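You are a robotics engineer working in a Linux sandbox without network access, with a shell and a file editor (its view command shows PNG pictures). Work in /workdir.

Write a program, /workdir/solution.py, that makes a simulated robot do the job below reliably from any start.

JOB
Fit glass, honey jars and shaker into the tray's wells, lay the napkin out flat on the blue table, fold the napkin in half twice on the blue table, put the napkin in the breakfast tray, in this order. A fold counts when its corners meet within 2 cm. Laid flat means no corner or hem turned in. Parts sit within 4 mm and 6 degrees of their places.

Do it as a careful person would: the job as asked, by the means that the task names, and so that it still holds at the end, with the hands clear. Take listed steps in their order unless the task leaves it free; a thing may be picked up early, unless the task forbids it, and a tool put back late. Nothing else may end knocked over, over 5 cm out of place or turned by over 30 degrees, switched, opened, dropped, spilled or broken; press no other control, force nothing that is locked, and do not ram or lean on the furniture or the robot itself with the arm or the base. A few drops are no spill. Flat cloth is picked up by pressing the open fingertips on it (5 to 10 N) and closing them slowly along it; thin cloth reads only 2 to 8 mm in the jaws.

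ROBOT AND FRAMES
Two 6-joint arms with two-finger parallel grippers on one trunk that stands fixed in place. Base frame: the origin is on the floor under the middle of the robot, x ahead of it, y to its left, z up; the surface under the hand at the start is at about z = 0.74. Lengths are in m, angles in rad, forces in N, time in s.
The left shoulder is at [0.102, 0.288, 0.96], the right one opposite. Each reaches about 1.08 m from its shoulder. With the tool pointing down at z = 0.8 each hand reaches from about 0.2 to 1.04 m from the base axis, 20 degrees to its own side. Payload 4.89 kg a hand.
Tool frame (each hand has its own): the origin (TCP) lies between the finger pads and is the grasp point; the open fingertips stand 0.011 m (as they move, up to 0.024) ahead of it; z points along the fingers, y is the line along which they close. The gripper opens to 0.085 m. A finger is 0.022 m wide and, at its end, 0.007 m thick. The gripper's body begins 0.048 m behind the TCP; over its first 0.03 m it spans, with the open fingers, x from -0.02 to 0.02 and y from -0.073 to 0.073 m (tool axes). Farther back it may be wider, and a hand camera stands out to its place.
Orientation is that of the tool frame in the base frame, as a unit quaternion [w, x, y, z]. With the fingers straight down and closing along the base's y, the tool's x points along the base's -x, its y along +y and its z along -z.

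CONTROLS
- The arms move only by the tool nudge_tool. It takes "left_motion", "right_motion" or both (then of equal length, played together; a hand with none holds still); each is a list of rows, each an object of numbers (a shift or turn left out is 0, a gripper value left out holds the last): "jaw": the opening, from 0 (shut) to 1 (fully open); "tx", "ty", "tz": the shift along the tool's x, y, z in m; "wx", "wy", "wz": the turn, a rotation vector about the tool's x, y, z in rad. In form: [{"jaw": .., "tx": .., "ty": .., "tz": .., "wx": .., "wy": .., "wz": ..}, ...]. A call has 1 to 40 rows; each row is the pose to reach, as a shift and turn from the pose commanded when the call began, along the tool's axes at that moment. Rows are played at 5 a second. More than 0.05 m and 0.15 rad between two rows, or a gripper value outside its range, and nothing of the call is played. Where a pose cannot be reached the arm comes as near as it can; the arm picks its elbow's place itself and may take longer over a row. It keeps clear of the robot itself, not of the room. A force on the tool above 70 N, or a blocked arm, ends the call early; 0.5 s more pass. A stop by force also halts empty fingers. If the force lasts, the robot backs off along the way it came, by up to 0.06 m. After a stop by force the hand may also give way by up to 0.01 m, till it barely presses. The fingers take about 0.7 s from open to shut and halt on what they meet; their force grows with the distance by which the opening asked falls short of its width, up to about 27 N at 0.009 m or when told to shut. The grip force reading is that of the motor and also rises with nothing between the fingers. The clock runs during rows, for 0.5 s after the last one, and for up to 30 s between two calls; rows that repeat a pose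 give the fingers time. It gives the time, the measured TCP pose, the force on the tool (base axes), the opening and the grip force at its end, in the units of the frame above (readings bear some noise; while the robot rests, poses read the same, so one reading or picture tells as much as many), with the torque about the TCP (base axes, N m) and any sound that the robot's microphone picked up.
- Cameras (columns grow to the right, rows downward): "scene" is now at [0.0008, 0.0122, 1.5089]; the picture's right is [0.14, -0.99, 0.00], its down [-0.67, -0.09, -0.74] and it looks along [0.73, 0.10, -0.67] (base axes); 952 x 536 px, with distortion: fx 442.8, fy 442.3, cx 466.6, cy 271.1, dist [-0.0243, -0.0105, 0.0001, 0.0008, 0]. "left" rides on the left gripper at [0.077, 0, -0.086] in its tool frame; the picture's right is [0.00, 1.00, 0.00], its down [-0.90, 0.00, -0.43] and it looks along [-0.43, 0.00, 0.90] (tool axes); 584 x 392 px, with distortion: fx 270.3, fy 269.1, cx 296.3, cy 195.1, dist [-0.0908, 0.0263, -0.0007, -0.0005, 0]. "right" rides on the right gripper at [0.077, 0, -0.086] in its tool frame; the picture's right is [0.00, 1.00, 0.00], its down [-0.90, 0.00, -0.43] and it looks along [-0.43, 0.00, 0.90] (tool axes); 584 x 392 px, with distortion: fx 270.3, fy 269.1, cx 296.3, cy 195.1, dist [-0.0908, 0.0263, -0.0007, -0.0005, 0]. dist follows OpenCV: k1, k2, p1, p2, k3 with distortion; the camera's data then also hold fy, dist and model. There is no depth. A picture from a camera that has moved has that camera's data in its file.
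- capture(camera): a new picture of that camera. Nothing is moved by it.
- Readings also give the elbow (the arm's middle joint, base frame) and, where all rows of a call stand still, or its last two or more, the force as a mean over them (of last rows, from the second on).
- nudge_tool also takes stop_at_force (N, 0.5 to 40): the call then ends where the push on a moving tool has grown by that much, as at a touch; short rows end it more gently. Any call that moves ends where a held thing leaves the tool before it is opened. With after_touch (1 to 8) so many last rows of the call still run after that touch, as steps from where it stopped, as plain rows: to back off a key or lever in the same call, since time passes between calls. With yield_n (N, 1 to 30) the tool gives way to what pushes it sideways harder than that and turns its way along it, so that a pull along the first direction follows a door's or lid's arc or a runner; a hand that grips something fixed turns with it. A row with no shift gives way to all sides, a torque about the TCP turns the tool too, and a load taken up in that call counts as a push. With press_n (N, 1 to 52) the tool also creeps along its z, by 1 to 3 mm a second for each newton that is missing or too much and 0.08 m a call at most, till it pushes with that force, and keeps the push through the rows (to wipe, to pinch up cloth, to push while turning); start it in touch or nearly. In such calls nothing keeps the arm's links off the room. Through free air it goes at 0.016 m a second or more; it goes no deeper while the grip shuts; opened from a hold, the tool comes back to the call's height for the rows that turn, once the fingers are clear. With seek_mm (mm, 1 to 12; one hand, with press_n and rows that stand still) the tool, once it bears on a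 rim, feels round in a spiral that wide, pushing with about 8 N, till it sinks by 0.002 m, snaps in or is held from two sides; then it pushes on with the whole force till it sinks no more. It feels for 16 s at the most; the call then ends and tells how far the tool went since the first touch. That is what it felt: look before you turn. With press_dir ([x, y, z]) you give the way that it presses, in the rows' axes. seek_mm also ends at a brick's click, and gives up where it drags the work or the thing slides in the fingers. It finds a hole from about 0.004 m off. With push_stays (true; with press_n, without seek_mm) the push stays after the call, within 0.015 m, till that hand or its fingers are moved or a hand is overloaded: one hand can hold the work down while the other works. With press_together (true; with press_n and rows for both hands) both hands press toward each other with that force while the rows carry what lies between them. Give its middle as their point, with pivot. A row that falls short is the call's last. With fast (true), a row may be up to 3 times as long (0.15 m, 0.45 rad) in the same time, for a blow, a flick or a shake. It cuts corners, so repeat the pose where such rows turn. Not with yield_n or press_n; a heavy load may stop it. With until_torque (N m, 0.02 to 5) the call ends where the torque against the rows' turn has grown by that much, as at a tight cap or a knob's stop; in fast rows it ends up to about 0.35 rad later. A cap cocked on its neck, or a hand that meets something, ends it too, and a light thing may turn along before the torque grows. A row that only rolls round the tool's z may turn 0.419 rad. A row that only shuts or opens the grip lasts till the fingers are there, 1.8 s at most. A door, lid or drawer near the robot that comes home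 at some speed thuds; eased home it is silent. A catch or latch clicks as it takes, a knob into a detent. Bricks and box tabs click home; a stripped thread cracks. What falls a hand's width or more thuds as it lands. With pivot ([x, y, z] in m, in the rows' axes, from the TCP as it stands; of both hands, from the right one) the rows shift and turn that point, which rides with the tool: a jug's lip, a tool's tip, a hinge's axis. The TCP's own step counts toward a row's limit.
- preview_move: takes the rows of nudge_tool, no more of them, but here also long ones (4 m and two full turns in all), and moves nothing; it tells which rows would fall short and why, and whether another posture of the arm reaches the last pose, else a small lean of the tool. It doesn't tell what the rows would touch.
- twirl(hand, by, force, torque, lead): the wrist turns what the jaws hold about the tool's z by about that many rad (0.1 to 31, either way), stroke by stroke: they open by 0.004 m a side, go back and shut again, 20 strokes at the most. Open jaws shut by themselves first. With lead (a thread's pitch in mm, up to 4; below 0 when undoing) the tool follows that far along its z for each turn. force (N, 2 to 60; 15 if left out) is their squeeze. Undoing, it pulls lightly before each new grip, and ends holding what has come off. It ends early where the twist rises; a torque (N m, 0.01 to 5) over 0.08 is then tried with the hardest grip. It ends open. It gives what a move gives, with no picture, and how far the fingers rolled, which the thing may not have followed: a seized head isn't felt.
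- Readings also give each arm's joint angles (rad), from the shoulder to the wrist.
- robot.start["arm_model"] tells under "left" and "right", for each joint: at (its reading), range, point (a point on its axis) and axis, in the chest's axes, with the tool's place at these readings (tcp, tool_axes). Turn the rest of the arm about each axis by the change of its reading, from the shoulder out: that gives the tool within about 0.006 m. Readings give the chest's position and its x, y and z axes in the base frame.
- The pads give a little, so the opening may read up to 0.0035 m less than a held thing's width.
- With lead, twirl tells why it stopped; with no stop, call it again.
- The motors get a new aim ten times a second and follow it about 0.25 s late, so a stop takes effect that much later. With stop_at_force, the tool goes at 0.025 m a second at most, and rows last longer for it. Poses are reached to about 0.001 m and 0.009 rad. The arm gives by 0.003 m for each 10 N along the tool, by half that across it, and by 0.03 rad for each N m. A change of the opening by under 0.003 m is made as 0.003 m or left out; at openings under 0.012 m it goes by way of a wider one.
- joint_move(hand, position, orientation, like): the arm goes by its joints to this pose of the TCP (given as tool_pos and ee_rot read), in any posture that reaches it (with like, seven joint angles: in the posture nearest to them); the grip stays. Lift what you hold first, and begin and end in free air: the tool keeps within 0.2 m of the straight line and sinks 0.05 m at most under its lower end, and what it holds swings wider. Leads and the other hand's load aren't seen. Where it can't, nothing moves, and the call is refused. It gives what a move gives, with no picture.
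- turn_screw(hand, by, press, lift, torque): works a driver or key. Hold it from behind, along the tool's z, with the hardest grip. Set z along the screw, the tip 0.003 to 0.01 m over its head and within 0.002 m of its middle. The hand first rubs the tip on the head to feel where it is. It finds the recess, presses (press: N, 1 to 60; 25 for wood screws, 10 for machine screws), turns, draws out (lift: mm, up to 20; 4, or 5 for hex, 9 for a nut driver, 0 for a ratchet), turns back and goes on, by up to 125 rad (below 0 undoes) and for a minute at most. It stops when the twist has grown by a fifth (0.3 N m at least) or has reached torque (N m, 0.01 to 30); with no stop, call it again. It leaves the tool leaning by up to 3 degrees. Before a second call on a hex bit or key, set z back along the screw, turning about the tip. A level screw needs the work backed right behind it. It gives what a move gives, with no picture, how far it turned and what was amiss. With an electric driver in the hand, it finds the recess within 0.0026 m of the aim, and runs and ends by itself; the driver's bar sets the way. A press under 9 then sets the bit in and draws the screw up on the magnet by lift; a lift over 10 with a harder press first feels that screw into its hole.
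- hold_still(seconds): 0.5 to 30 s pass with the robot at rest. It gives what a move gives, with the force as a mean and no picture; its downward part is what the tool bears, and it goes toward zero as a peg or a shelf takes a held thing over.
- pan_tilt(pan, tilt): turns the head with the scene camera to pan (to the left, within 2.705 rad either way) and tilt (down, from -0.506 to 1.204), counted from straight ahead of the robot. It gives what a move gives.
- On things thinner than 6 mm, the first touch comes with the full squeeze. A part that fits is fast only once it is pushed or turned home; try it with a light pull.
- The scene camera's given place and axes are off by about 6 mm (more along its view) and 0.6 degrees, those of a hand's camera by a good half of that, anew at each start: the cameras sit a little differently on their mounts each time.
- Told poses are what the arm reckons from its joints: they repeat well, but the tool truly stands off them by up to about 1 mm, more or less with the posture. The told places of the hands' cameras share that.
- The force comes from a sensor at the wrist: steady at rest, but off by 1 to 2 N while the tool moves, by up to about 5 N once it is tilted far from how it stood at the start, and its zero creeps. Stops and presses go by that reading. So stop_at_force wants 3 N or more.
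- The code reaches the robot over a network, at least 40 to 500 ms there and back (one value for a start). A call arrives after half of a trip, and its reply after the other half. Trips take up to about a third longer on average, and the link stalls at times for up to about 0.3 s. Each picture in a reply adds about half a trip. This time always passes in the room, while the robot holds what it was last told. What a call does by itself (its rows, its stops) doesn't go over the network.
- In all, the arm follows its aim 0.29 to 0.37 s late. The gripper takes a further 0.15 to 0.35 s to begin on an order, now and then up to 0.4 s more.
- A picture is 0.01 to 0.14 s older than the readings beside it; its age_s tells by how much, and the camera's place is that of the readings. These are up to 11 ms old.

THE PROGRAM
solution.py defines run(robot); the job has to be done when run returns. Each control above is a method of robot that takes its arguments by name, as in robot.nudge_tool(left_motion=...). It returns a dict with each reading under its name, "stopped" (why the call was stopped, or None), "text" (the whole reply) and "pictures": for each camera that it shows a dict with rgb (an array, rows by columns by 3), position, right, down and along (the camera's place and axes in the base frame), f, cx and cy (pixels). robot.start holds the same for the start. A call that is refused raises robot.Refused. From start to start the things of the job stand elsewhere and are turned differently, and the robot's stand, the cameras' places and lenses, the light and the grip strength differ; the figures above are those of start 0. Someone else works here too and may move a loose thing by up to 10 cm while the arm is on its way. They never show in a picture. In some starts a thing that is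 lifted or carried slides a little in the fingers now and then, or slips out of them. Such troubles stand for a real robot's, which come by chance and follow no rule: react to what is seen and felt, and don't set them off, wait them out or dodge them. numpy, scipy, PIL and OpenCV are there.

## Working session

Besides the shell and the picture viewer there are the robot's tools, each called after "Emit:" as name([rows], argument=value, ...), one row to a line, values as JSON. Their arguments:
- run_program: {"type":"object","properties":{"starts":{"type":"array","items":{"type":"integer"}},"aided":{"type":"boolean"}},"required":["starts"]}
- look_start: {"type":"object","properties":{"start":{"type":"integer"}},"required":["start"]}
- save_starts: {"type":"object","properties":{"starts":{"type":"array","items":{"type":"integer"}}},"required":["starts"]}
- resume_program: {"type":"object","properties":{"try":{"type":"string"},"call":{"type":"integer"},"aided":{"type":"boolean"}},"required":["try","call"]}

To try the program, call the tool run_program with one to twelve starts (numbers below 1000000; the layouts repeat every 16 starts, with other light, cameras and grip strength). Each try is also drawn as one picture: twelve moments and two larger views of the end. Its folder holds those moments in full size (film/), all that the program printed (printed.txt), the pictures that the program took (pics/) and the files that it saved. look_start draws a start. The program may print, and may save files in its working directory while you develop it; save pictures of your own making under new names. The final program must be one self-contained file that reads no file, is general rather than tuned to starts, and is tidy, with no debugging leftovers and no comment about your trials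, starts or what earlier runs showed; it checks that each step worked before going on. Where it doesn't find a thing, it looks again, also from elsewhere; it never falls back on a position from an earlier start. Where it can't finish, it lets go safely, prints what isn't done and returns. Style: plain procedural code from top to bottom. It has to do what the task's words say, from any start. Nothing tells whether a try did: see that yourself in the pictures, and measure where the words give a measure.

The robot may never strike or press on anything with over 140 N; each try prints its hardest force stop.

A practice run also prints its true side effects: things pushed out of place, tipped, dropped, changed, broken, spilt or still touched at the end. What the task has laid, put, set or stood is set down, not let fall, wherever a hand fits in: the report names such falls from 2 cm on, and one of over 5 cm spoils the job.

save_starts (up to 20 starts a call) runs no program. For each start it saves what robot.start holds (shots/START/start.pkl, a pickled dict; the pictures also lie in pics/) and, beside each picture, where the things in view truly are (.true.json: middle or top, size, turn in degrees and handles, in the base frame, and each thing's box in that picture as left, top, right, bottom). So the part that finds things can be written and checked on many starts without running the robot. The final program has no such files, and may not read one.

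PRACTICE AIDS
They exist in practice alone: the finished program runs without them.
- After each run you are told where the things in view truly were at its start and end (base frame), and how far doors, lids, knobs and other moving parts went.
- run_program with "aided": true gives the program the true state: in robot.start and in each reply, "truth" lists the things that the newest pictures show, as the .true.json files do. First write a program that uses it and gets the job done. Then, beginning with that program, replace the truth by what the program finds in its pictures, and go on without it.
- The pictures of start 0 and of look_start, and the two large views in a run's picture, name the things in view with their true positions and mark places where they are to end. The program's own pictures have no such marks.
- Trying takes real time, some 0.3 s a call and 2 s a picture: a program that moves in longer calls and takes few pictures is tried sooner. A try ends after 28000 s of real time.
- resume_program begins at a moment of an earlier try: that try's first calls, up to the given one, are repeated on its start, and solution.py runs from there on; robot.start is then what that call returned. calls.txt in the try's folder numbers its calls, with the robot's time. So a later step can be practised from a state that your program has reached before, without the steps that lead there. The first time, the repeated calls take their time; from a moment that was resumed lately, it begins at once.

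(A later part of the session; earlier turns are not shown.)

```bash
cd /workdir; ls; ls dev src runs | head -100; cat src/10_core.py
```

```text
dev
pics
runs
shots
solution.py
src
start0
v
dev:
base.py
e1.py
e10.py
e2.py
e3.py
e4.py
e5.py
e6.py
e7.py
e8.py
e9.py
geo.py
geo2.py
geo3.py
last.sh
logs.py
m_items.py
mk.sh
mont.py
mont2.py
off.py
rect.py
t1.py
t2.py
t3.py
t4.py
t5.py
t6.py
t7.py
vis.py
wrap.py
x1.py

runs:
002_start0
003_start0
004_start0
005_start0
006_start0
007_start0
008_start0
009_start0
010_start0
011_start0
012_start0
013_start0
014_start0
014_start1
014_start2
014_start3
015_start2
015_start4
015_start5
015_start6
015_start7
015_start8

src:
10_core.py
20_tray.py
30_items.py
90_run.py
"""Sets a breakfast tray: glass, jars and shaker into the wells, then the napkin is spread, folded twice and laid in."""
from types import SimpleNamespace

import cv2
import numpy as np
from scipy.ndimage import map_coordinates
from scipy.optimize import least_squares
from scipy.spatial.transform import Rotation

SIDE = {'left': 1, 'right': -1}
FULL_OPEN = 0.085
UP = np.array([0.0, 0.0, 1.0])

W = SimpleNamespace()  # the robot, its newest readings and all that has been measured


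class GiveUp(Exception):
    """A step that cannot be finished."""


# ---------------------------------------------------------------- geometry

def turn(x=0.0, y=0.0, z=0.0):
    return Rotation.from_rotvec([x, y, z]).as_matrix()


def wrap(angle):
    return (angle + np.pi) % (2 * np.pi) - np.pi


def unit(v):
    return np.asarray(v, float) / (np.linalg.norm(v, axis=-1, keepdims=True) + 1e-12)


def direction(angle):
    return np.stack([np.cos(angle), np.sin(angle)], -1)


def bearing(v):
    return np.arctan2(v[1], v[0])


def above(xy, height):
    """The point or points this high over the table."""
    xy = np.asarray(xy, float)[..., :2]
    return np.concatenate([xy, np.broadcast_to(W.table_z + np.asarray(height), xy.shape[:-1])[..., None]], -1)


def attitude(heading, lean=0.0, bank=0.0):
    """Fingers down, the camera's side toward heading; lean swings the fingers that way, bank to its left."""
    return turn(z=heading) @ turn(bank, -lean) @ np.diag([1.0, -1.0, -1.0])


def attitude_angles(R):
    x, y, z, w = Rotation.from_matrix(R @ np.diag([1.0, -1.0, -1.0])).as_quat()
    heading = 2 * np.arctan2(z, w)
    swing = Rotation.from_matrix(turn(z=-heading) @ R @ np.diag([1.0, -1.0, -1.0])).as_rotvec()
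    return np.array([heading, -swing[1], swing[0]])


def arm_posture(hand, p, R):
    """For a tool pose: bearing of the arm's plane, the forearm's far end, and the roll of the last joint."""
    wrist = p - 0.242 * R[:, 2] - W.shoulder[hand]
    across = max(np.hypot(*wrist[:2]), 0.14)
    plane = bearing(wrist) + SIDE[hand] * np.arcsin(0.134 / across)
    sideways = np.array([-np.sin(plane), np.cos(plane), 0.0])
    link = unit(np.cross(sideways, R[:, 2]))
    forearm_end = W.shoulder[hand] + wrist + 0.1 * link + SIDE[hand] * 0.134 * sideways
    return plane, forearm_end, np.arctan2(np.cross(link, R[:, 0]) @ R[:, 2], link @ R[:, 0])


def stretch(hand, p, R):
    """How near the arm is to its full length: 1 is the limit."""
    return np.linalg.norm(arm_posture(hand, np.asarray(p, float), R)[1] - W.shoulder[hand]) / 0.805


def way_round(hand):
    """1 if the hand is rolled so that it can head to the left of its arm's plane, -1 if to the right."""
    return 1 if arm_posture(hand, *pose(hand))[2] > 0 else -1


def reachable(hand, p, R):
    """Whether the arm gets there with its forearm high, or else no more than a little beyond the table's side."""
    _, forearm_end, roll = arm_posture(hand, np.asarray(p, float), R)
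    beside = max(forearm_end[1] - W.table[1, 1], W.table[0, 1] - 0.2 - forearm_end[1])
    return stretch(hand, p, R) < 1 and abs(roll) < 2.97 and (beside < 0.06 or forearm_end[2] > W.table_z + 0.33)


# ---------------------------------------------------------------- moving

def pose(hand):
    w, x, y, z = W.now[hand + '_ee_rot']
    return np.array(W.now[hand + '_tool_pos']), Rotation.from_quat([x, y, z, w]).as_matrix()


def width(hand):
    return W.now[hand + '_width']


def play(paths, **options):
    """Plays rows of (position, attitude, opening or None) for each hand; returns why it was stopped, if it was."""
    count, first = len(next(iter(paths.values()))), 0
    while first < count:
        last, motions = min(count, first + 40), {}
        for hand, path in paths.items():
            p0, R0 = path[first - 1][:2] if first else pose(hand)
            motions[hand] = []
            for k in range(first, last):
                p, R, opening = path[k]
                swing = Rotation.from_matrix(R0.T @ R).as_rotvec()
                if np.linalg.norm(swing) > 2.9:
                    last = k
                    break
                row = dict(zip(('tx', 'ty', 'tz', 'wx', 'wy', 'wz'), map(float, (*(R0.T @ (p - p0)), *swing))))
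                if opening is not None:
                    row['jaw'] = float(np.clip(opening / FULL_OPEN, 0, 1))
                motions[hand].append(row)
        W.now.update(W.robot.nudge_tool(**{h + '_motion': m[:last - first] for h, m in motions.items()}, **options))
        if W.now['stopped']:
            return W.now['stopped']
        first = last
        if first < count and any(np.linalg.norm(pose(h)[0] - path[first - 1][0]) > 0.02 for h, path in paths.items()):
            return 'fell short'
    return None


def unwound(hand, p, R):
    """Attitude angles with the heading taken inside the range that the last joint can roll through."""
    angles = attitude_angles(R)
    plane, _, roll = arm_posture(hand, p, R)
    middle = plane + np.pi - roll
    angles[0] = middle + wrap(angles[0] - middle)
    return angles


def move(step=0.042, stop=None, **routes):
    """Takes each named hand through its list of (position, attitude[, opening]); both keep time with each other."""
    routes = {h: r if isinstance(r, list) else [r] for h, r in routes.items()}
    paths, here = {h: [] for h in routes}, {h: pose(h) for h in routes}
    for leg in zip(*routes.values()):
        ends, rows = {}, 1
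        for hand, goal in zip(routes, leg):
            goal = (np.asarray(goal[0], float), goal[1], goal[2] if len(goal) > 2 else None)
            ends[hand] = here[hand][0], unwound(hand, *here[hand][:2]), goal[0], unwound(hand, *goal[:2]), goal[2]
            p0, a0, p1, a1, _ = ends[hand]
            rows = max(rows, np.linalg.norm(p1 - p0) / step, np.linalg.norm(a1 - a0) / 0.14)
            here[hand] = goal
        rows = int(np.ceil(rows))
        for hand, (p0, a0, p1, a1, opening) in ends.items():
            paths[hand] += [(p0 + (p1 - p0) * t, attitude(*(a0 + (a1 - a0) * t)), opening)
                            for t in np.arange(1, rows + 1) / rows]
    return play(paths, **({'stop_at_force': stop} if stop else {}))


def set_jaws(**openings):
    return play({hand: [(*pose(hand), opening)] for hand, opening in openings.items()})


def rise(hands, by):
    return move(**{hand: (pose(hand)[0] + by * UP, pose(hand)[1]) for hand in hands})


# ---------------------------------------------------------------- cameras

def take_picture(camera):
    return prepare(W.robot.capture(camera=camera)['pictures'][camera], camera)


def prepare(picture, camera):
    """Adds the feature images, and for a hand camera the part of the picture that the gripper leaves free."""
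    rgb = cv2.GaussianBlur(picture['rgb'].astype(np.float32), (0, 0), 0.8) * W.gain[camera] + 6
    view = SimpleNamespace(
        camera=camera, rgb=rgb, colour=np.log(rgb), light=np.log(rgb.sum(2)), pallor=np.log(rgb.min(2)),
        warmth=(rgb[..., 0] - rgb[..., 2]) / (rgb[..., 0] + rgb[..., 2]),
        told_at=np.array(picture['position']), told_axes=np.array([picture[k] for k in ('right', 'down', 'along')]).T,
        focal=np.array([picture['f'], picture.get('fy', picture['f'])]), centre=np.array([picture['cx'], picture['cy']]),
        dist=np.array(picture.get('dist', np.zeros(5))), free=np.ones(rgb.shape[:2], np.uint8))
    remount(view, W.mount[camera])
    if camera in SIDE:
        view.tool = pose(camera)
        for box in gripper_boxes(width(camera)):
            corners = np.array(np.meshgrid(*box)).reshape(3, -1).T @ view.tool[1].T + view.tool[0]
            cv2.fillConvexPoly(view.free, cv2.convexHull(project(view, corners).astype(np.int32)), 0)
        view.free = cv2.erode(view.free, np.ones((7, 7), np.uint8))
    return view


def balance_colours(camera):
    """Sets the camera's colour gains so that the blue table always looks the same."""
    W.gain[camera] = np.ones(3, np.float32)
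    view = take_picture(camera)
    bluest = view.rgb[view.warmth < min(-0.08, 0.7 * np.percentile(view.warmth, 3))] - 6
    if len(bluest) > 5000:
        gain = np.array([0.48, 0.74, 1.0]) / np.median(bluest, 0)
        W.gain[camera] = np.clip(gain / gain.mean(), 0.75, 1.33).astype(np.float32)


def fingertip(opening):
    """How far the fingertips stand ahead of the TCP."""
    return np.interp(opening, [0, 0.02, 0.04, 0.06, FULL_OPEN], [0.0245, 0.0245, 0.023, 0.0195, 0.011])


def gripper_boxes(opening):
    """The gripper as boxes of (x, y, z) ranges in the tool frame."""
    tip, half = fingertip(opening), opening / 2
    boxes = [((-0.02, 0.02), (-0.025, 0.025), (-0.07, -0.058))]
    for s in (1, -1):
        boxes += [((-0.011, 0.011), (s * half, s * (half + 0.007)), (tip - 0.039, tip)),
                  ((-0.009, 0.009), (s * half, s * (half + 0.014)), (tip - 0.039, tip - 0.011)),
                  ((-0.014, 0.014), (s * half, s * (half + 0.032)), (tip - 0.056, tip - 0.04)),
                  ((-0.02, 0.02), (s * min(half, 0.032), s * (half + 0.02)), (-0.07, tip - 0.044)),
                  ((-0.014, 0.014), (s * half, s * 0.075), (-0.07, tip - 0.056))]
    return boxes


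def remount(view, mount):
    """Applies a correction of the camera's place: a shift and a turn in its own axes."""
    view.at = view.told_at + view.told_axes @ mount[:3]
    view.axes = view.told_axes @ turn(*mount[3:6])
    return view


def project(view, points):
    local = (np.asarray(points, float) - view.at) @ view.axes
    x, y = np.moveaxis(local[..., :2] / np.maximum(local[..., 2:], 1e-3), -1, 0)
    k1, k2, p1, p2, k3 = view.dist
    r2 = np.minimum(x * x + y * y, 2.5)
    radial = 1 + r2 * (k1 + r2 * (k2 + r2 * k3))
    bent = [x * radial + 2 * p1 * x * y + p2 * (r2 + 2 * x * x), y * radial + p1 * (r2 + 2 * y * y) + 2 * p2 * x * y]
    return np.clip(view.centre + view.focal * np.stack(bent, -1), -5000, 5000)


def sample(image, pixels, outside=0.0):
    return map_coordinates(image, [pixels[..., 1], pixels[..., 0]], order=1, cval=outside)


def grid(low, high, cell):
    return np.stack(np.meshgrid(np.arange(low[0], high[0], cell), np.arange(low[1], high[1], cell), indexing='ij'), -1)


def edge_strength(view, image, pixels, normal):
    """How much the feature grows across each pixel; for a colour image, how much the colour changes."""
    steps = [sample(layer, pixels + 0.7 * normal, np.nan) - sample(layer, pixels - 0.7 * normal, np.nan)
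             for layer in np.moveaxis(np.atleast_3d(image), 2, 0)]
    strength = steps[0] if len(steps) == 1 else np.sqrt(np.mean(np.square(steps), 0))
    return np.nan_to_num(strength) * (sample(view.free, pixels) > 0.99)


def fit_edges(model, guess, spread, reaches, contrast=0.035):
    """Fits a model to the edges in its pictures.

    model(x) lists curves as (view, feature image, points, the same points shifted to where the feature is higher).
    Returns the parameters and, for each curve, how many of its points lie on an edge and how many are in sight.
    """
    guess, spread = np.array(guess, float), np.array(spread, float)
    x = guess.copy()
    for reach in reaches:
        found = []
        for view, image, points, shifted in model(x):
            pixels = project(view, points)
            along = unit(np.gradient(pixels, axis=0))
            normal = np.stack([along[:, 1], -along[:, 0]], -1)
            normal *= np.sign(((project(view, shifted) - pixels) * normal).sum(1))[:, None]
            offsets = np.arange(-reach, reach + 0.01, 0.5)
            line = pixels[:, None] + offsets[:, None] * normal[:, None]
            slope = edge_strength(view, image, line, normal[:, None])
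            best = np.clip(slope.argmax(1), 1, len(offsets) - 2)
            before, peak, after = (slope[np.arange(len(best)), best + k] for k in (-1, 0, 1))
            offset = offsets[best] + 0.25 * np.clip((after - before) / np.maximum(2 * peak - before - after, 1e-6), -2, 2)
            in_sight = sample(view.free, pixels) > 0.99
            found.append((pixels + offset[:, None] * normal, normal, in_sight & (peak > contrast), in_sight))

        def misses(x):
            return [((project(view, points) - edge) * normal).sum(1)[good]
                    for (view, _, points, _), (edge, normal, good, _) in zip(model(x), found)]

        x = least_squares(lambda x: np.concatenate([0.3 * (x - guess) / spread, *misses(x)]), x, x_scale=spread,
                          loss='cauchy', f_scale=max(0.6, reach / 5), max_nfev=8).x
    return x, np.array([(abs(m) < 1.2).sum() for m in misses(x)]), np.array([f[3].sum() for f in found])


def edge_line(view, image, start, end, higher, count=24):
    points = np.linspace(start, end, count)
    return view, image, points, points + 1e-3 * np.asarray(higher)


def edge_ring(view, image, centre, radius, outward, axes=np.eye(3), arc=(0, 2 * np.pi), count=40):
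    spokes = direction(np.linspace(*arc, count, endpoint=False)) @ axes[:, :2].T
    return view, image, centre + radius * spokes, centre + (radius + 1e-3 * outward) * spokes


def calibrate_on_fingers(hand):
    """Finds where the hand's camera really sits from the pale sides of the open finger pads."""
    view = take_picture(hand)
    view.free[:] = 1
    p, R = view.tool
    inner = width(hand) / 2 + 0.0019

    def model(mount):
        remount(view, np.r_[mount, 0, 0, 0])
        curves = []
        for s in (1, -1):
            a, b = s * inner, s * (inner + 0.0051)
            for start, end, higher, count in (((a, 0.004), (a, -0.026), (s, 0), 24), ((b, -0.005), (b, -0.026), (-s, 0), 16),
                                              ((a + s * 0.001, -0.028), (b - s * 0.001, -0.028), (0, 1), 8)):
                curves.append(edge_line(view, view.light, p + R @ [0.011, *start], p + R @ [0.011, *end], R @ [0, *higher], count))
        return curves

    def contrast(mount):
        return sum((sample(view.light, project(view, 2 * shifted - points)) - sample(view.light, project(view, 3 * points - 2 * shifted))).mean()
                   for _, _, points, shifted in model(mount))

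    shifts = np.arange(-0.009, 0.0091, 0.0015)
    guess = max(([x, y, z] for x in shifts for y in shifts for z in shifts), key=contrast)
    mount, on_edge, total = fit_edges(model, guess, [0.004] * 3, (4, 2))
    if on_edge.sum() > 0.6 * total.sum():
        W.mount[hand] = np.r_[mount, 0, 0, 0]
```

```bash
cd /workdir; cat src/20_tray.py; cat src/90_run.py; cat dev/wrap.py dev/mk.sh dev/m_items.py
```

```text
# ---------------------------------------------------------------- table and tray

TRAY_SIZE, TRAY_RIM, TRAY_FLOOR = np.array([0.332, 0.26]), 0.03, 0.006
WELL_ROW, WELL_TOP = 0.12, 0.0235
WELLS = (('glass', -0.0862, 0.029), ('honey jar', -0.0191, 0.022), ('honey jar', 0.042, 0.022), ('shaker', 0.097, 0.016))


def is_blue(view):
    return (view.warmth < -0.12) & (view.rgb[..., 2] > 1.08 * view.rgb[..., 1])


def is_yellow(view):
    return (view.rgb[..., 1] > 1.75 * view.rgb[..., 2]) & (view.rgb[..., 0] > 0.92 * view.rgb[..., 1]) & (view.rgb[..., 1] > 0.66 * view.rgb[..., 0])


def seen_from_above(view, image, cells, height=0.0):
    """The image as a map over the given table cells, 0 where the camera does not see."""
    return sample(image.astype(np.float32) * view.free, project(view, above(cells, height)))


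def find_table(view):
    """Near and far corner of the blue table top."""
    cells = grid((0.35, -0.9), (1.5, 1.0), 0.005)
    blue = cv2.morphologyEx((seen_from_above(view, is_blue(view), cells) > 0.5).astype(np.uint8), cv2.MORPH_OPEN, np.ones((3, 3)))
    count, labels, stats, _ = cv2.connectedComponentsWithStats(blue)
    if count < 2 or stats[1:, 4].max() < 4000:
        return None
    top = labels == 1 + stats[1:, 4].argmax()
    xs, ys = cells[top.sum(1) > 50, 0, 0], cells[0, top.sum(0) > 16, 1]
    return np.array([[xs[0], ys[0]], [xs[-1], ys[-1]]])


def on_table(xy, margin=0.0):
    return ((xy[..., :2] > W.table[0] + margin) & (xy[..., :2] < W.table[1] - margin)).all(-1)


def spot_tray(view):
    """Rough (x, y, turn) of the tray: the rectangle that holds most wood and has most blue round it."""
    cells = grid(W.table[0] - 0.05, W.table[1] + 0.05, 0.005)
    wood = seen_from_above(view, (view.warmth > 0.05) & ~is_yellow(view), cells, 0.025) * on_table(cells, -0.02)
    evidence = (wood - seen_from_above(view, is_blue(view), cells, 0.025)).astype(np.float32)
    offsets, best = grid((-0.25, -0.25), (0.251, 0.251), 0.005), (0.0, None)
    for yaw in np.radians(np.arange(-45, 46, 2.5)):
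        beyond = (abs(offsets @ turn(z=yaw)[:2, :2]) - TRAY_SIZE / 2).max(-1)
        score = cv2.filter2D(evidence, -1, (beyond < 0) - 1.0 * ((beyond > 0) & (beyond < 0.02)), borderType=cv2.BORDER_CONSTANT)
        if score.max() > best[0]:
            best = score.max(), np.r_[cells.reshape(-1, 2)[score.argmax()], yaw]
    return best[1] if best[0] * 0.005 ** 2 > 0.4 * TRAY_SIZE.prod() else None


def tray_point(tray, along, across):
    return tray[:2] + turn(z=tray[2])[:2, :2] @ [along, across]


def in_tray_axes(xy):
    return (xy[..., :2] - W.tray[:2]) @ turn(z=W.tray[2])[:2, :2]


def tray_curves(view, tray, wells):
    """The tray's outline and the rims of the given wells."""
    curves, axes = [], turn(z=tray[2])
    for k, s in ((0, 1), (0, -1), (1, 1), (1, -1)):
        outward, half = s * axes[:, k], 0.45 * TRAY_SIZE[1 - k] * axes[:, 1 - k]
        middle = above(tray[:2], 0.0) + outward * TRAY_SIZE[k] / 2
        middle[2] += TRAY_RIM * ((view.told_at - middle) @ outward < 0)
        curves.append(edge_line(view, view.warmth, middle - half, middle + half, -outward, 32))
    for k in wells:
        curves.append(edge_ring(view, view.light, above(tray_point(tray, WELL_ROW, WELLS[k][1]), WELL_TOP), WELLS[k][2], 1))
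    return curves


def fit_tray(view, guess, reaches=(8, 4, 2)):
    """The tray's (x, y, turn) to a fraction of a millimetre, or None if it is not near the guess."""
    empty = [k for k in range(len(WELLS)) if k not in W.filled]
    tray, on_edge, in_sight = fit_edges(lambda x: tray_curves(view, x, empty), guess, [0.02, 0.02, 0.1], reaches)
    fits = on_edge[:2].sum() >= 12 and on_edge[2:].sum() >= 25 and on_edge.sum() > 0.5 * in_sight.sum()
    return tray if fits else None


def viewpoint(hand, xy, height, lean=0.6, heading=None):
    """The tool pose that has the hand's camera this high over xy, or as near as the arm reaches."""
    if heading is None:
        plane = arm_posture(hand, above(xy, height), attitude(bearing(xy - W.shoulder[hand][:2]), lean))[0]
        heading = plane + 0.3 * way_round(hand)
    R = attitude(heading, lean)
    p = above(xy, height) - R @ [0.077, 0, -0.086]
    while stretch(hand, p, R) > 0.99:
        p[:2] -= 0.01 * unit(p[:2] - W.shoulder[hand][:2])
    return p, R, FULL_OPEN


def view_from(hand, *place, **how):
    move(**{hand: viewpoint(hand, *place, **how)})
    return take_picture(hand)


def find_tray():
    """Looks for the tray with the head, then measures it with the left hand's camera."""
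    for attempt in range(3):
        rough = spot_tray(take_picture('scene'))
        centre = rough[:2] if rough is not None else W.table.mean(0) + [0, 0.3 - 0.2 * attempt]
        view = view_from('left', centre + [-0.03 - 0.03 * attempt, 0.0], 0.34 + 0.02 * attempt)
        rough = spot_tray(view)
        tray = None if rough is None else fit_tray(view, rough)
        if tray is not None:
            W.tray = tray
            return view
    raise GiveUp('the tray was not found')


def calibrate_on_tray():
    """Finds the left camera's tilt on its mount, and the table's height, from views of the tray from different sides."""
    pads = np.array([0.0, 0.028, 0.095])

    def mount(tilt):
        return np.r_[W.mount['left'][:3] + pads - turn(*tilt) @ pads, tilt]

    def model(x):
        W.table_z = x[6]
        return [curve for view in views for curve in tray_curves(remount(view, mount(x[:3])), x[3:6], range(len(WELLS)))]

    for _ in range(3):
        rough = spot_tray(take_picture('scene'))
        centre = rough[:2] if rough is not None else W.table.mean(0)
        views = [view_from('left', centre + [-0.15, 0.0], 0.33, lean=0.0, heading=np.pi + 0.3), find_tray()]
        views.append(view_from('left', tray_point(W.tray, 0.07, 0.0), 0.2))
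        guess = np.r_[0, 0, 0, W.tray, W.table_z]
        x, on_edge, in_sight = fit_edges(model, guess, [0.004] * 3 + [0.02, 0.02, 0.1, 0.005], (8, 4, 2, 2))
        if (on_edge.reshape(len(views), -1).sum(1) > 0.5 * in_sight.reshape(len(views), -1).sum(1)).all():
            W.mount['left'], W.tray, W.table_z = mount(x[:3]), x[3:6], x[6]
            return
        W.table_z = guess[6]
    raise GiveUp('the tray could not be measured')


# ---------------------------------------------------------------- the job

def get_ready(robot):
    """Calibrates the cameras and measures table and tray."""
    W.robot, W.now = robot, dict(robot.start)
    W.shoulder = {hand: np.add(W.now['chest position'], robot.start['arm_model'][hand]['point'][0]) for hand in SIDE}
    W.mount = {camera: np.zeros(6) for camera in ('left', 'right', 'scene')}
    W.gain, W.table_z, W.filled, W.loose = {}, 0.74, [], []
    move(right=(above([0.68, -0.15], 0.28), attitude(np.pi), FULL_OPEN), left=(above([0.68, 0.3], 0.28), attitude(np.pi), FULL_OPEN))
    for hand in SIDE:
        balance_colours(hand)
        calibrate_on_fingers(hand)
    move(right=(above([0.48, -0.5], 0.3), attitude(np.pi)), left=(above([0.5, 0.45], 0.3), attitude(np.pi)))
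    for pan in (None, 0.1, -0.2, 0.4):
        if pan is not None:
            W.now.update(robot.pan_tilt(pan=pan, tilt=0.75))
        balance_colours('scene')
        W.table = find_table(take_picture('scene'))
        if W.table is not None:
            return calibrate_on_tray()
    raise GiveUp('the blue table was not found')


# ===== development wrapper
import pickle as _pk, time as _tm, traceback as _tb
LOG = []; _LF = open('dev.txt', 'w'); W.truth = None
def dbg(*a):
    _LF.write(' '.join(str(np.round(x, 4).tolist()) if isinstance(x, (np.ndarray, np.floating)) else str(x) for x in a) + '\n'); _LF.flush()
def _state(): return _pk.loads(_pk.dumps({k: x for k, x in vars(W).items() if k not in ('robot', 'now', 'truth')}))
def _who():
    return '<'.join(f.name for f in _tb.extract_stack()[::-1] if f.name not in ('_who', 'take_picture', 'play', 'move', 'run', '_main', 'view_from', '_traced') and f.filename.endswith('solution.py'))[:60]
def _truth():
    out = []
    for t in W.truth or []:
        if t['name'] == 'napkin': out.append(f"napkin open {t['lies_open']} top {t['top_z']} corners {t['own_corners']}")
        elif 'foot_top_z' in t and not W.__dict__.get('cloth'): out.append(f"{t['name'][:5]} {t['centre'][:2]} z {t['foot_top_z'][0]}" + (f" TILT {t['tilt']}" if t['tilt'] > 1 else ''))
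    return '; '.join(out)
def take_picture(camera):
    r = W.robot.capture(camera=camera); W.truth = r.get('truth'); W.calls = W.__dict__.get('calls', 0) + 1
    LOG.append(dict(tag=_who(), camera=camera, pic=r['pictures'][camera], truth=W.truth, now={k: x for k, x in W.now.items() if k not in ('pictures', 'truth')}, state=_state()))
    dbg(f'[{W.calls}] PIC', len(LOG) - 1, camera, _who(), _truth())
    return prepare(r['pictures'][camera], camera)
class _Spy:
    def __init__(s, r): s.r = r; s.start = r.start; s.Refused = r.Refused
    def __getattr__(s, name):
        f = getattr(s.r, name)
        if name == 'capture': return f
        def _traced(**kw):
            t = _tm.time(); r = f(**kw); W.calls = W.__dict__.get('calls', 0) + 1
            hs = [h for h in SIDE if h + '_motion' in kw]
            dbg(f'[{W.calls}]', name[:5], len(kw[hs[0] + '_motion']) if hs else '', _who().split('<')[0], 't', r.get('clock'), {k: v for k, v in kw.items() if 'motion' not in k} or '',
                *[f"{h[0]} {r[h + '_tool_pos']} w {r[h + '_width']}" for h in hs], (r['stopped'] or '')[:110], *[l for l in r['text'].split('\n') if 'sound' in l.lower() or 'heard' in l.lower()])
            STATES[W.calls] = _state()
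            return r
        return _traced
STATES = {}
def run(robot):
    try:
        _main(_Spy(robot))
    except GiveUp as e:
        print('GIVEUP', e); dbg('GIVEUP', e)
    except Exception:
        print('CRASH', _tb.format_exc()[-300:]); dbg(_tb.format_exc())
    finally:
        _pk.dump(LOG, open('log.pkl', 'wb')); _pk.dump(STATES, open('states.pkl', 'wb'))
#!/bin/bash
cd /workdir; cat src/*.py dev/wrap.py "$@" > solution.py; python3 -c "import ast;ast.parse(open('solution.py').read())"; date
def _main(robot):
    get_ready(robot); dbg('ready', W.mount['left'], W.mount['right'], W.tray, W.table_z, W.table)
    for well in range(4): fit_into_well(well)
    print('items done', W.now['clock'], W.calls)
```

```bash
cd /workdir; cat src/30_items.py
```

```text
# ---------------------------------------------------------------- glass, jars and shaker

# radius, height, and the height at which the thing is held
SHAPE = {'glass': (0.029, 0.085, 0.068), 'honey jar': (0.021, 0.06, 0.053), 'shaker': (0.015, 0.067, 0.055)}
# the round edge of the top: radius, upper and lower height
TOP_EDGE = {'glass': (0.0295, 0.085, 0.085), 'honey jar': (0.0198, 0.06, 0.056), 'shaker': (0.015, 0.059, 0.054)}
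LEAST_RESPONSE = {'glass': 0.05, 'honey jar': 0.09, 'shaker': 0.16}


def well_place(k):
    return tray_point(W.tray, WELL_ROW, WELLS[k][1])


def likeness(view, kind, cells):
    """For each table cell, how much the picture looks like this kind of thing standing there."""
    radius, height, _ = SHAPE[kind]
    spokes = direction(np.arange(12) * np.pi / 6)
    facing = unit(view.at[:2] - cells) @ spokes.T

    def ring(image, r, heights):
        pixels = project(view, above(cells[:, None] + r * spokes, heights))
        return np.where(sample(view.free, pixels) > 0.99, sample(image, pixels), np.nan)

    def share(values, part, unseen):
        return np.quantile(np.nan_to_num(values, nan=unseen), part, axis=1)

    if kind == 'honey jar':
        lid = np.c_[ring(view.light, 0.006, height), ring(view.light, 0.015, height)]
        round_it = ring(view.light, radius + 0.005, height - 0.016 * (facing > 0))
        return share(round_it, 0.35, 0) - share(lid, 0.8, 9) - 3 * abs(share(ring(view.warmth, 0.01, height), 0.5, 9))
    inside = np.concatenate([ring(view.pallor, 0.7 * radius, part * height) for part in (0.3, 0.6, 0.9)], 1)
    round_it = ring(view.pallor, radius + 0.005, height * np.clip(0.5 - 2 * facing, 0, 1))
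    tint = np.maximum(abs(share(ring(view.warmth, 0.5 * radius, 0.7 * height), 0.5, 9)) - (0.3 if kind == 'glass' else 0.12), 0)
    return share(inside, 0.25, 0) - share(round_it, 0.65, 9) - 4 * tint


def top_response(view, kind, feet, axes):
    """How clearly the picture shows the round edge of the top, and the shaker's holes, for each of these feet."""
    radius, upper, lower = TOP_EDGE[kind]
    spokes = direction(np.arange(36) * np.pi / 18) @ axes[:, :2].T
    shows_side = spokes @ (view.at - feet.mean(0)) > radius
    points = feet[:, None] + radius * spokes + np.where(shows_side, lower, upper)[:, None] * axes[:, 2]
    pixels = project(view, points)
    inward = unit(project(view, points - 0.001 * spokes) - pixels)
    strength = edge_strength(view, view.pallor if kind == 'glass' else view.colour, pixels, inward)
    response = np.sqrt(np.maximum(strength, 0)).mean(1) ** 2
    if kind != 'shaker':
        return response
    cap = [sample(view.light, project(view, feet[:, None] + r * spokes + SHAPE[kind][1] * axes[:, 2])) for r in (0.0052, 0.003, 0.0074)]
    depth = np.minimum(np.minimum(cap[1], cap[2]), np.roll(cap[0], 3, 1)) - cap[0]
    return 0.3 * response + np.median(depth.reshape(-1, 6, 6), 1).max(1)


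def fit_thing(view, kind, foot, sideways, heights=(0.0,), axes=np.eye(3)):
    """The foot of a thing, searched round a guess; None if its top is not seen there."""
    cell = 0.0008
    for _ in range(3):
        shifts = np.arange(-sideways, sideways + 1e-6, cell)
        feet = foot + np.stack(np.meshgrid(shifts, shifts, heights), -1).reshape(-1, 3) @ axes.T
        response = top_response(view, kind, feet, axes)
        foot, sideways, cell = feet[response.argmax()], 1.2 * cell, 0.4 * cell
        heights = np.arange(-3, 4) * 2 * cell if len(heights) > 1 else heights
    W.response = response.max()
    return foot if response.max() > LEAST_RESPONSE[kind] else None


def blank_out(view, kind, foot):
    """Marks the part of the picture that a known thing covers as unseen."""
    rim = foot[:2] + SHAPE[kind][0] * direction(np.arange(16) * np.pi / 8)
    outline = project(view, np.r_[above(rim, 0.0), above(rim, SHAPE[kind][1] + 0.004)])
    cv2.fillConvexPoly(view.free, cv2.convexHull(outline.astype(np.int32)), 0)


def spot_things(view, kinds):
    """Up to one standing thing for each of the kinds, as (kind, foot); those in the wells are left out."""
    cells = grid(*W.table, 0.004).reshape(-1, 2)
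    cells = cells[sample(view.free, project(view, above(cells, 0.06))) > 0]
    for k in W.filled:
        blank_out(view, WELLS[k][0], well_place(k))
    found = []
    for kind in ('honey jar', 'glass', 'shaker'):
        score, wanted = likeness(view, kind, cells), len(found) + kinds.count(kind)
        while len(found) < wanted and score.max() > 0.15:
            xy = cells[score.argmax()]
            score[np.linalg.norm(cells - xy, axis=1) < 0.03] = -1
            foot = above(xy, TRAY_FLOOR * (abs(in_tray_axes(xy)) < TRAY_SIZE / 2).all())
            foot = foot if kind == 'shaker' else fit_thing(view, kind, foot, 0.008)
            if foot is not None:
                found.append((kind, foot))
                blank_out(view, kind, foot)
    return found


def survey(kind, attempt):
    """Looks for the things that are still out of their wells, from further places as long as some are missing."""
    kinds = [WELLS[k][0] for k in range(len(WELLS)) if k not in W.filled]
    spots = [W.table[0, 0], tray_point(W.tray, 0.0, -0.26)[1]] + np.array([[0.14, 0], [0.24, -0.08], [0.05, 0.02], [0.17, 0.2]])
    W.loose = []
    for spot in np.roll(spots, -attempt, 0):
        view = view_from('left', spot, 0.33)
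        for new, foot in spot_things(view, kinds):
            if all(np.linalg.norm(foot[:2] - known[:2]) > 0.025 for _, known in W.loose):
                W.loose.append((new, foot))
        if all([found for found, _ in W.loose].count(k) >= kinds.count(k) for k in kinds):
            break
    feet = [foot for found, foot in W.loose if found == kind]
    return min(feet, default=None, key=lambda foot: np.linalg.norm(foot[:2] - W.tray[:2]))


def standing_things(but):
    """What stands on the table or in a well, apart from the thing at that place, as (xy, radius, top)."""
    things = [(foot[:2], *SHAPE[kind][:2]) for kind, foot in W.loose if np.linalg.norm(foot[:2] - but[:2]) > 0.025]
    return things + [(well_place(k), SHAPE[WELLS[k][0]][0], SHAPE[WELLS[k][0]][1] + TRAY_FLOOR) for k in W.filled]


def best_heading(p, lean, opening, things, side):
    """The heading of the left hand at p, on one side of its arm, that leaves the fingers most room, and that room."""
    body = np.concatenate([np.array(np.meshgrid(*[np.linspace(*span, 5) for span in box])).reshape(3, -1).T
                           for box in gripper_boxes(opening)])
    options = []
    for heading in np.arange(-2.0, 2.0, 0.1):
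        R = attitude(heading, lean)
        aside = side * (heading - arm_posture('left', p, R)[0])
        if aside > 0.2 and reachable('left', p, R) and reachable('left', p + 0.05 * UP, R):
            points = body @ R.T + p
            room = min([np.maximum(np.linalg.norm(points[:, :2] - xy, axis=1) - radius, points[:, 2] - W.table_z - top).min()
                        for xy, radius, top in things] + [0.011])
            options.append((room - 0.002 * aside, heading))
    return max(options, default=(-1.0, 0.0))


def plan_grip(kind, foot, well):
    """One lean of the hand for both ends of the way, and its headings at the thing and at the well."""
    radius, _, held_at = SHAPE[kind]
    plans = []
    for side in (-1, 1):
        for lean in (0.4, 0.47, 0.55, 0.65, 0.75):
            room_here, here = best_heading(foot + held_at * UP, lean, 2 * radius + 0.018, standing_things(foot), side)
            room_there, there = best_heading(above(well_place(well), held_at + TRAY_FLOOR), lean, 2 * radius + 0.005,
                                             standing_things(foot), side)
            plans.append((min(room_here, room_there) - 0.006 * lean + 0.001 * side * way_round('left'), lean, here, there))
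    if max(plans)[0] < -0.5:
        raise GiveUp(f'the {kind} or its well is out of reach')
    return max(plans)[1:]


def carrying_way(start, end, radius, things):
    """A turning point and a height for the foot that keep a carried thing clear of the rest, and low if possible."""
    def in_the_way(via):
        way = np.r_[np.linspace(start, via, 30), np.linspace(via, end, 30)]
        return [top for xy, r, top in things if np.linalg.norm(way - xy, axis=1).min()
                < min(radius + r + 0.025, *(np.linalg.norm(e - xy) - 0.001 for e in (start, end)))]

    vias = [(start + end) / 2, *(start + grid((-0.18, -0.09), (0.181, 0.27), 0.03).reshape(-1, 2))]
    via = min((via for via in vias if via[0] <= max(start[0], end[0])),
              key=lambda via: np.linalg.norm(via - start) + np.linalg.norm(end - via) + 10 * max(in_the_way(via), default=0.0))
    return via, max(in_the_way(via) + [TRAY_RIM]) + 0.018


def holds(kind):
    return abs(width('left') - 2 * SHAPE[kind][0] + 0.001) < 0.005


def grasp_thing(kind, foot, R):
    """Takes hold of a standing thing; returns its foot and axes in the tool frame, or None if it is no longer there."""
    radius, _, held_at = SHAPE[kind]
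    move(left=(above(foot, 0.135), R, 2 * radius + 0.018))
    foot = fit_thing(take_picture('left'), kind, foot, 0.012)
    if foot is None or move(left=(foot + (held_at + 0.04) * UP, R)) or move(left=(foot + held_at * UP, R), stop=6):
        return None
    foot = fit_thing(take_picture('left'), kind, foot, 0.006)
    if foot is None:
        return None
    if np.linalg.norm(foot[:2] - pose('left')[0][:2]) > 0.0015:
        move(left=(foot + held_at * UP, R))
    set_jaws(left=0.0)
    p, R = pose('left')
    return (R.T @ (foot - p) * [1, 0, 1], R.T) if holds(kind) else None


def foot_in_hand(grip):
    return pose('left')[0] + pose('left')[1] @ grip[0]


def look_in_hand(view, kind, grip):
    """The grip as the camera sees it now, since the thing may have slid."""
    p, R = pose('left')
    foot = fit_thing(view, kind, foot_in_hand(grip), 0.003, axes=R @ grip[1])
    if foot is not None and np.linalg.norm(foot - foot_in_hand(grip)) < 0.0015:
        return grip
    foot = fit_thing(view, kind, foot_in_hand(grip), 0.006, np.arange(-0.024, 0.0041, 0.002), R @ grip[1])
    return grip if foot is None else (R.T @ (foot - p), grip[1])


def bring_foot(grip, place, R):
    """Moves the held thing's foot to a place, and takes out what the first move leaves over."""
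    for _ in range(2):
        if np.linalg.norm(foot_in_hand(grip) - place) > 0.0005 and move(left=(place - R @ grip[0], R)):
            return False
    return True


def lower_foot(grip, height):
    """Lowers the held thing until it touches; returns the height of its foot."""
    p, R = pose('left')
    move(left=(p + (W.table_z + height - 0.006 - foot_in_hand(grip)[2]) * UP, R), step=0.003, stop=5)
    return foot_in_hand(grip)[2] - W.table_z


def let_go(kind):
    set_jaws(left=max(2 * SHAPE[kind][0], width('left')) + 0.005)
    move(left=(above(pose('left')[0], 0.14), pose('left')[1]))


def insert_thing(kind, well, grip, R, waiting_place, foot_height):
    """Puts the held thing into its well. If it does not go in, it is stood in the open part of the tray."""
    view = take_picture('left')
    tray, grip = fit_tray(view, W.tray), look_in_hand(view, kind, grip)
    if tray is not None:
        W.tray = tray
        for height in (foot_height, WELL_TOP + 0.006):
            if not bring_foot(grip, above(well_place(well), height), R) or not holds(kind):
                break
            grip = look_in_hand(take_picture('left'), kind, grip)
        else:
            bring_foot(grip, above(well_place(well), WELL_TOP + 0.006), R)
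            if lower_foot(grip, TRAY_FLOOR) > TRAY_FLOOR + 0.007 and holds(kind):
                play({'left': [(*pose('left'), None)] * 2}, press_n=8, seek_mm=6, press_dir=list(map(float, -pose('left')[1][2])))
                lower_foot(grip, TRAY_FLOOR)
            if foot_in_hand(grip)[2] - W.table_z < TRAY_FLOOR + 0.007:
                return
    if holds(kind):
        bring_foot(grip, above(foot_in_hand(grip), foot_height), R)
        bring_foot(grip, above(waiting_place, foot_height), R)
        lower_foot(grip, 0.0)


def sits_in_well(view, well):
    kind, place = WELLS[well][0], above(well_place(well), TRAY_FLOOR)
    foot = fit_thing(view, kind, place, 0.006, np.arange(-0.004, 0.021, 0.004))
    return foot is not None and np.linalg.norm(foot[:2] - place[:2]) < 0.004 and abs(foot[2] - place[2]) < 0.009


def fit_into_well(well):
    kind = WELLS[well][0]
    radius, _, held_at = SHAPE[kind]
    for attempt in range(6):
        foot = survey(kind, attempt)
        if foot is None:
            continue
        lean, here, there = plan_grip(kind, foot, well)
        move(left=(above(foot, 0.19), attitude(here, lean)))
        grip = grasp_thing(kind, foot, attitude(here, lean))
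        if grip is not None:
            waiting_place = tray_point(W.tray, WELL_ROW - 0.075, np.clip(WELLS[well][1], -0.07, 0.07))
            via, height = carrying_way(foot[:2], waiting_place, radius, standing_things(foot))
            low = TRAY_RIM + 0.018
            move(left=[(above(xy, z + held_at), attitude(heading, lean)) for xy, z, heading in
                       ((foot, height, here), (via, height, (here + there) / 2), (waiting_place, height, there), (waiting_place, low, there))])
            if holds(kind):
                insert_thing(kind, well, grip, attitude(there, lean), waiting_place, low)
        let_go(kind)
        if grip is not None and sits_in_well(take_picture('left'), well):
            W.filled.append(well)
            return
        find_tray()
        if sits_in_well(view_from('left', well_place(well) - [0.03, 0.0], 0.22), well):
            W.filled.append(well)
            return
    raise GiveUp(f'the {kind} is not in its well')
```

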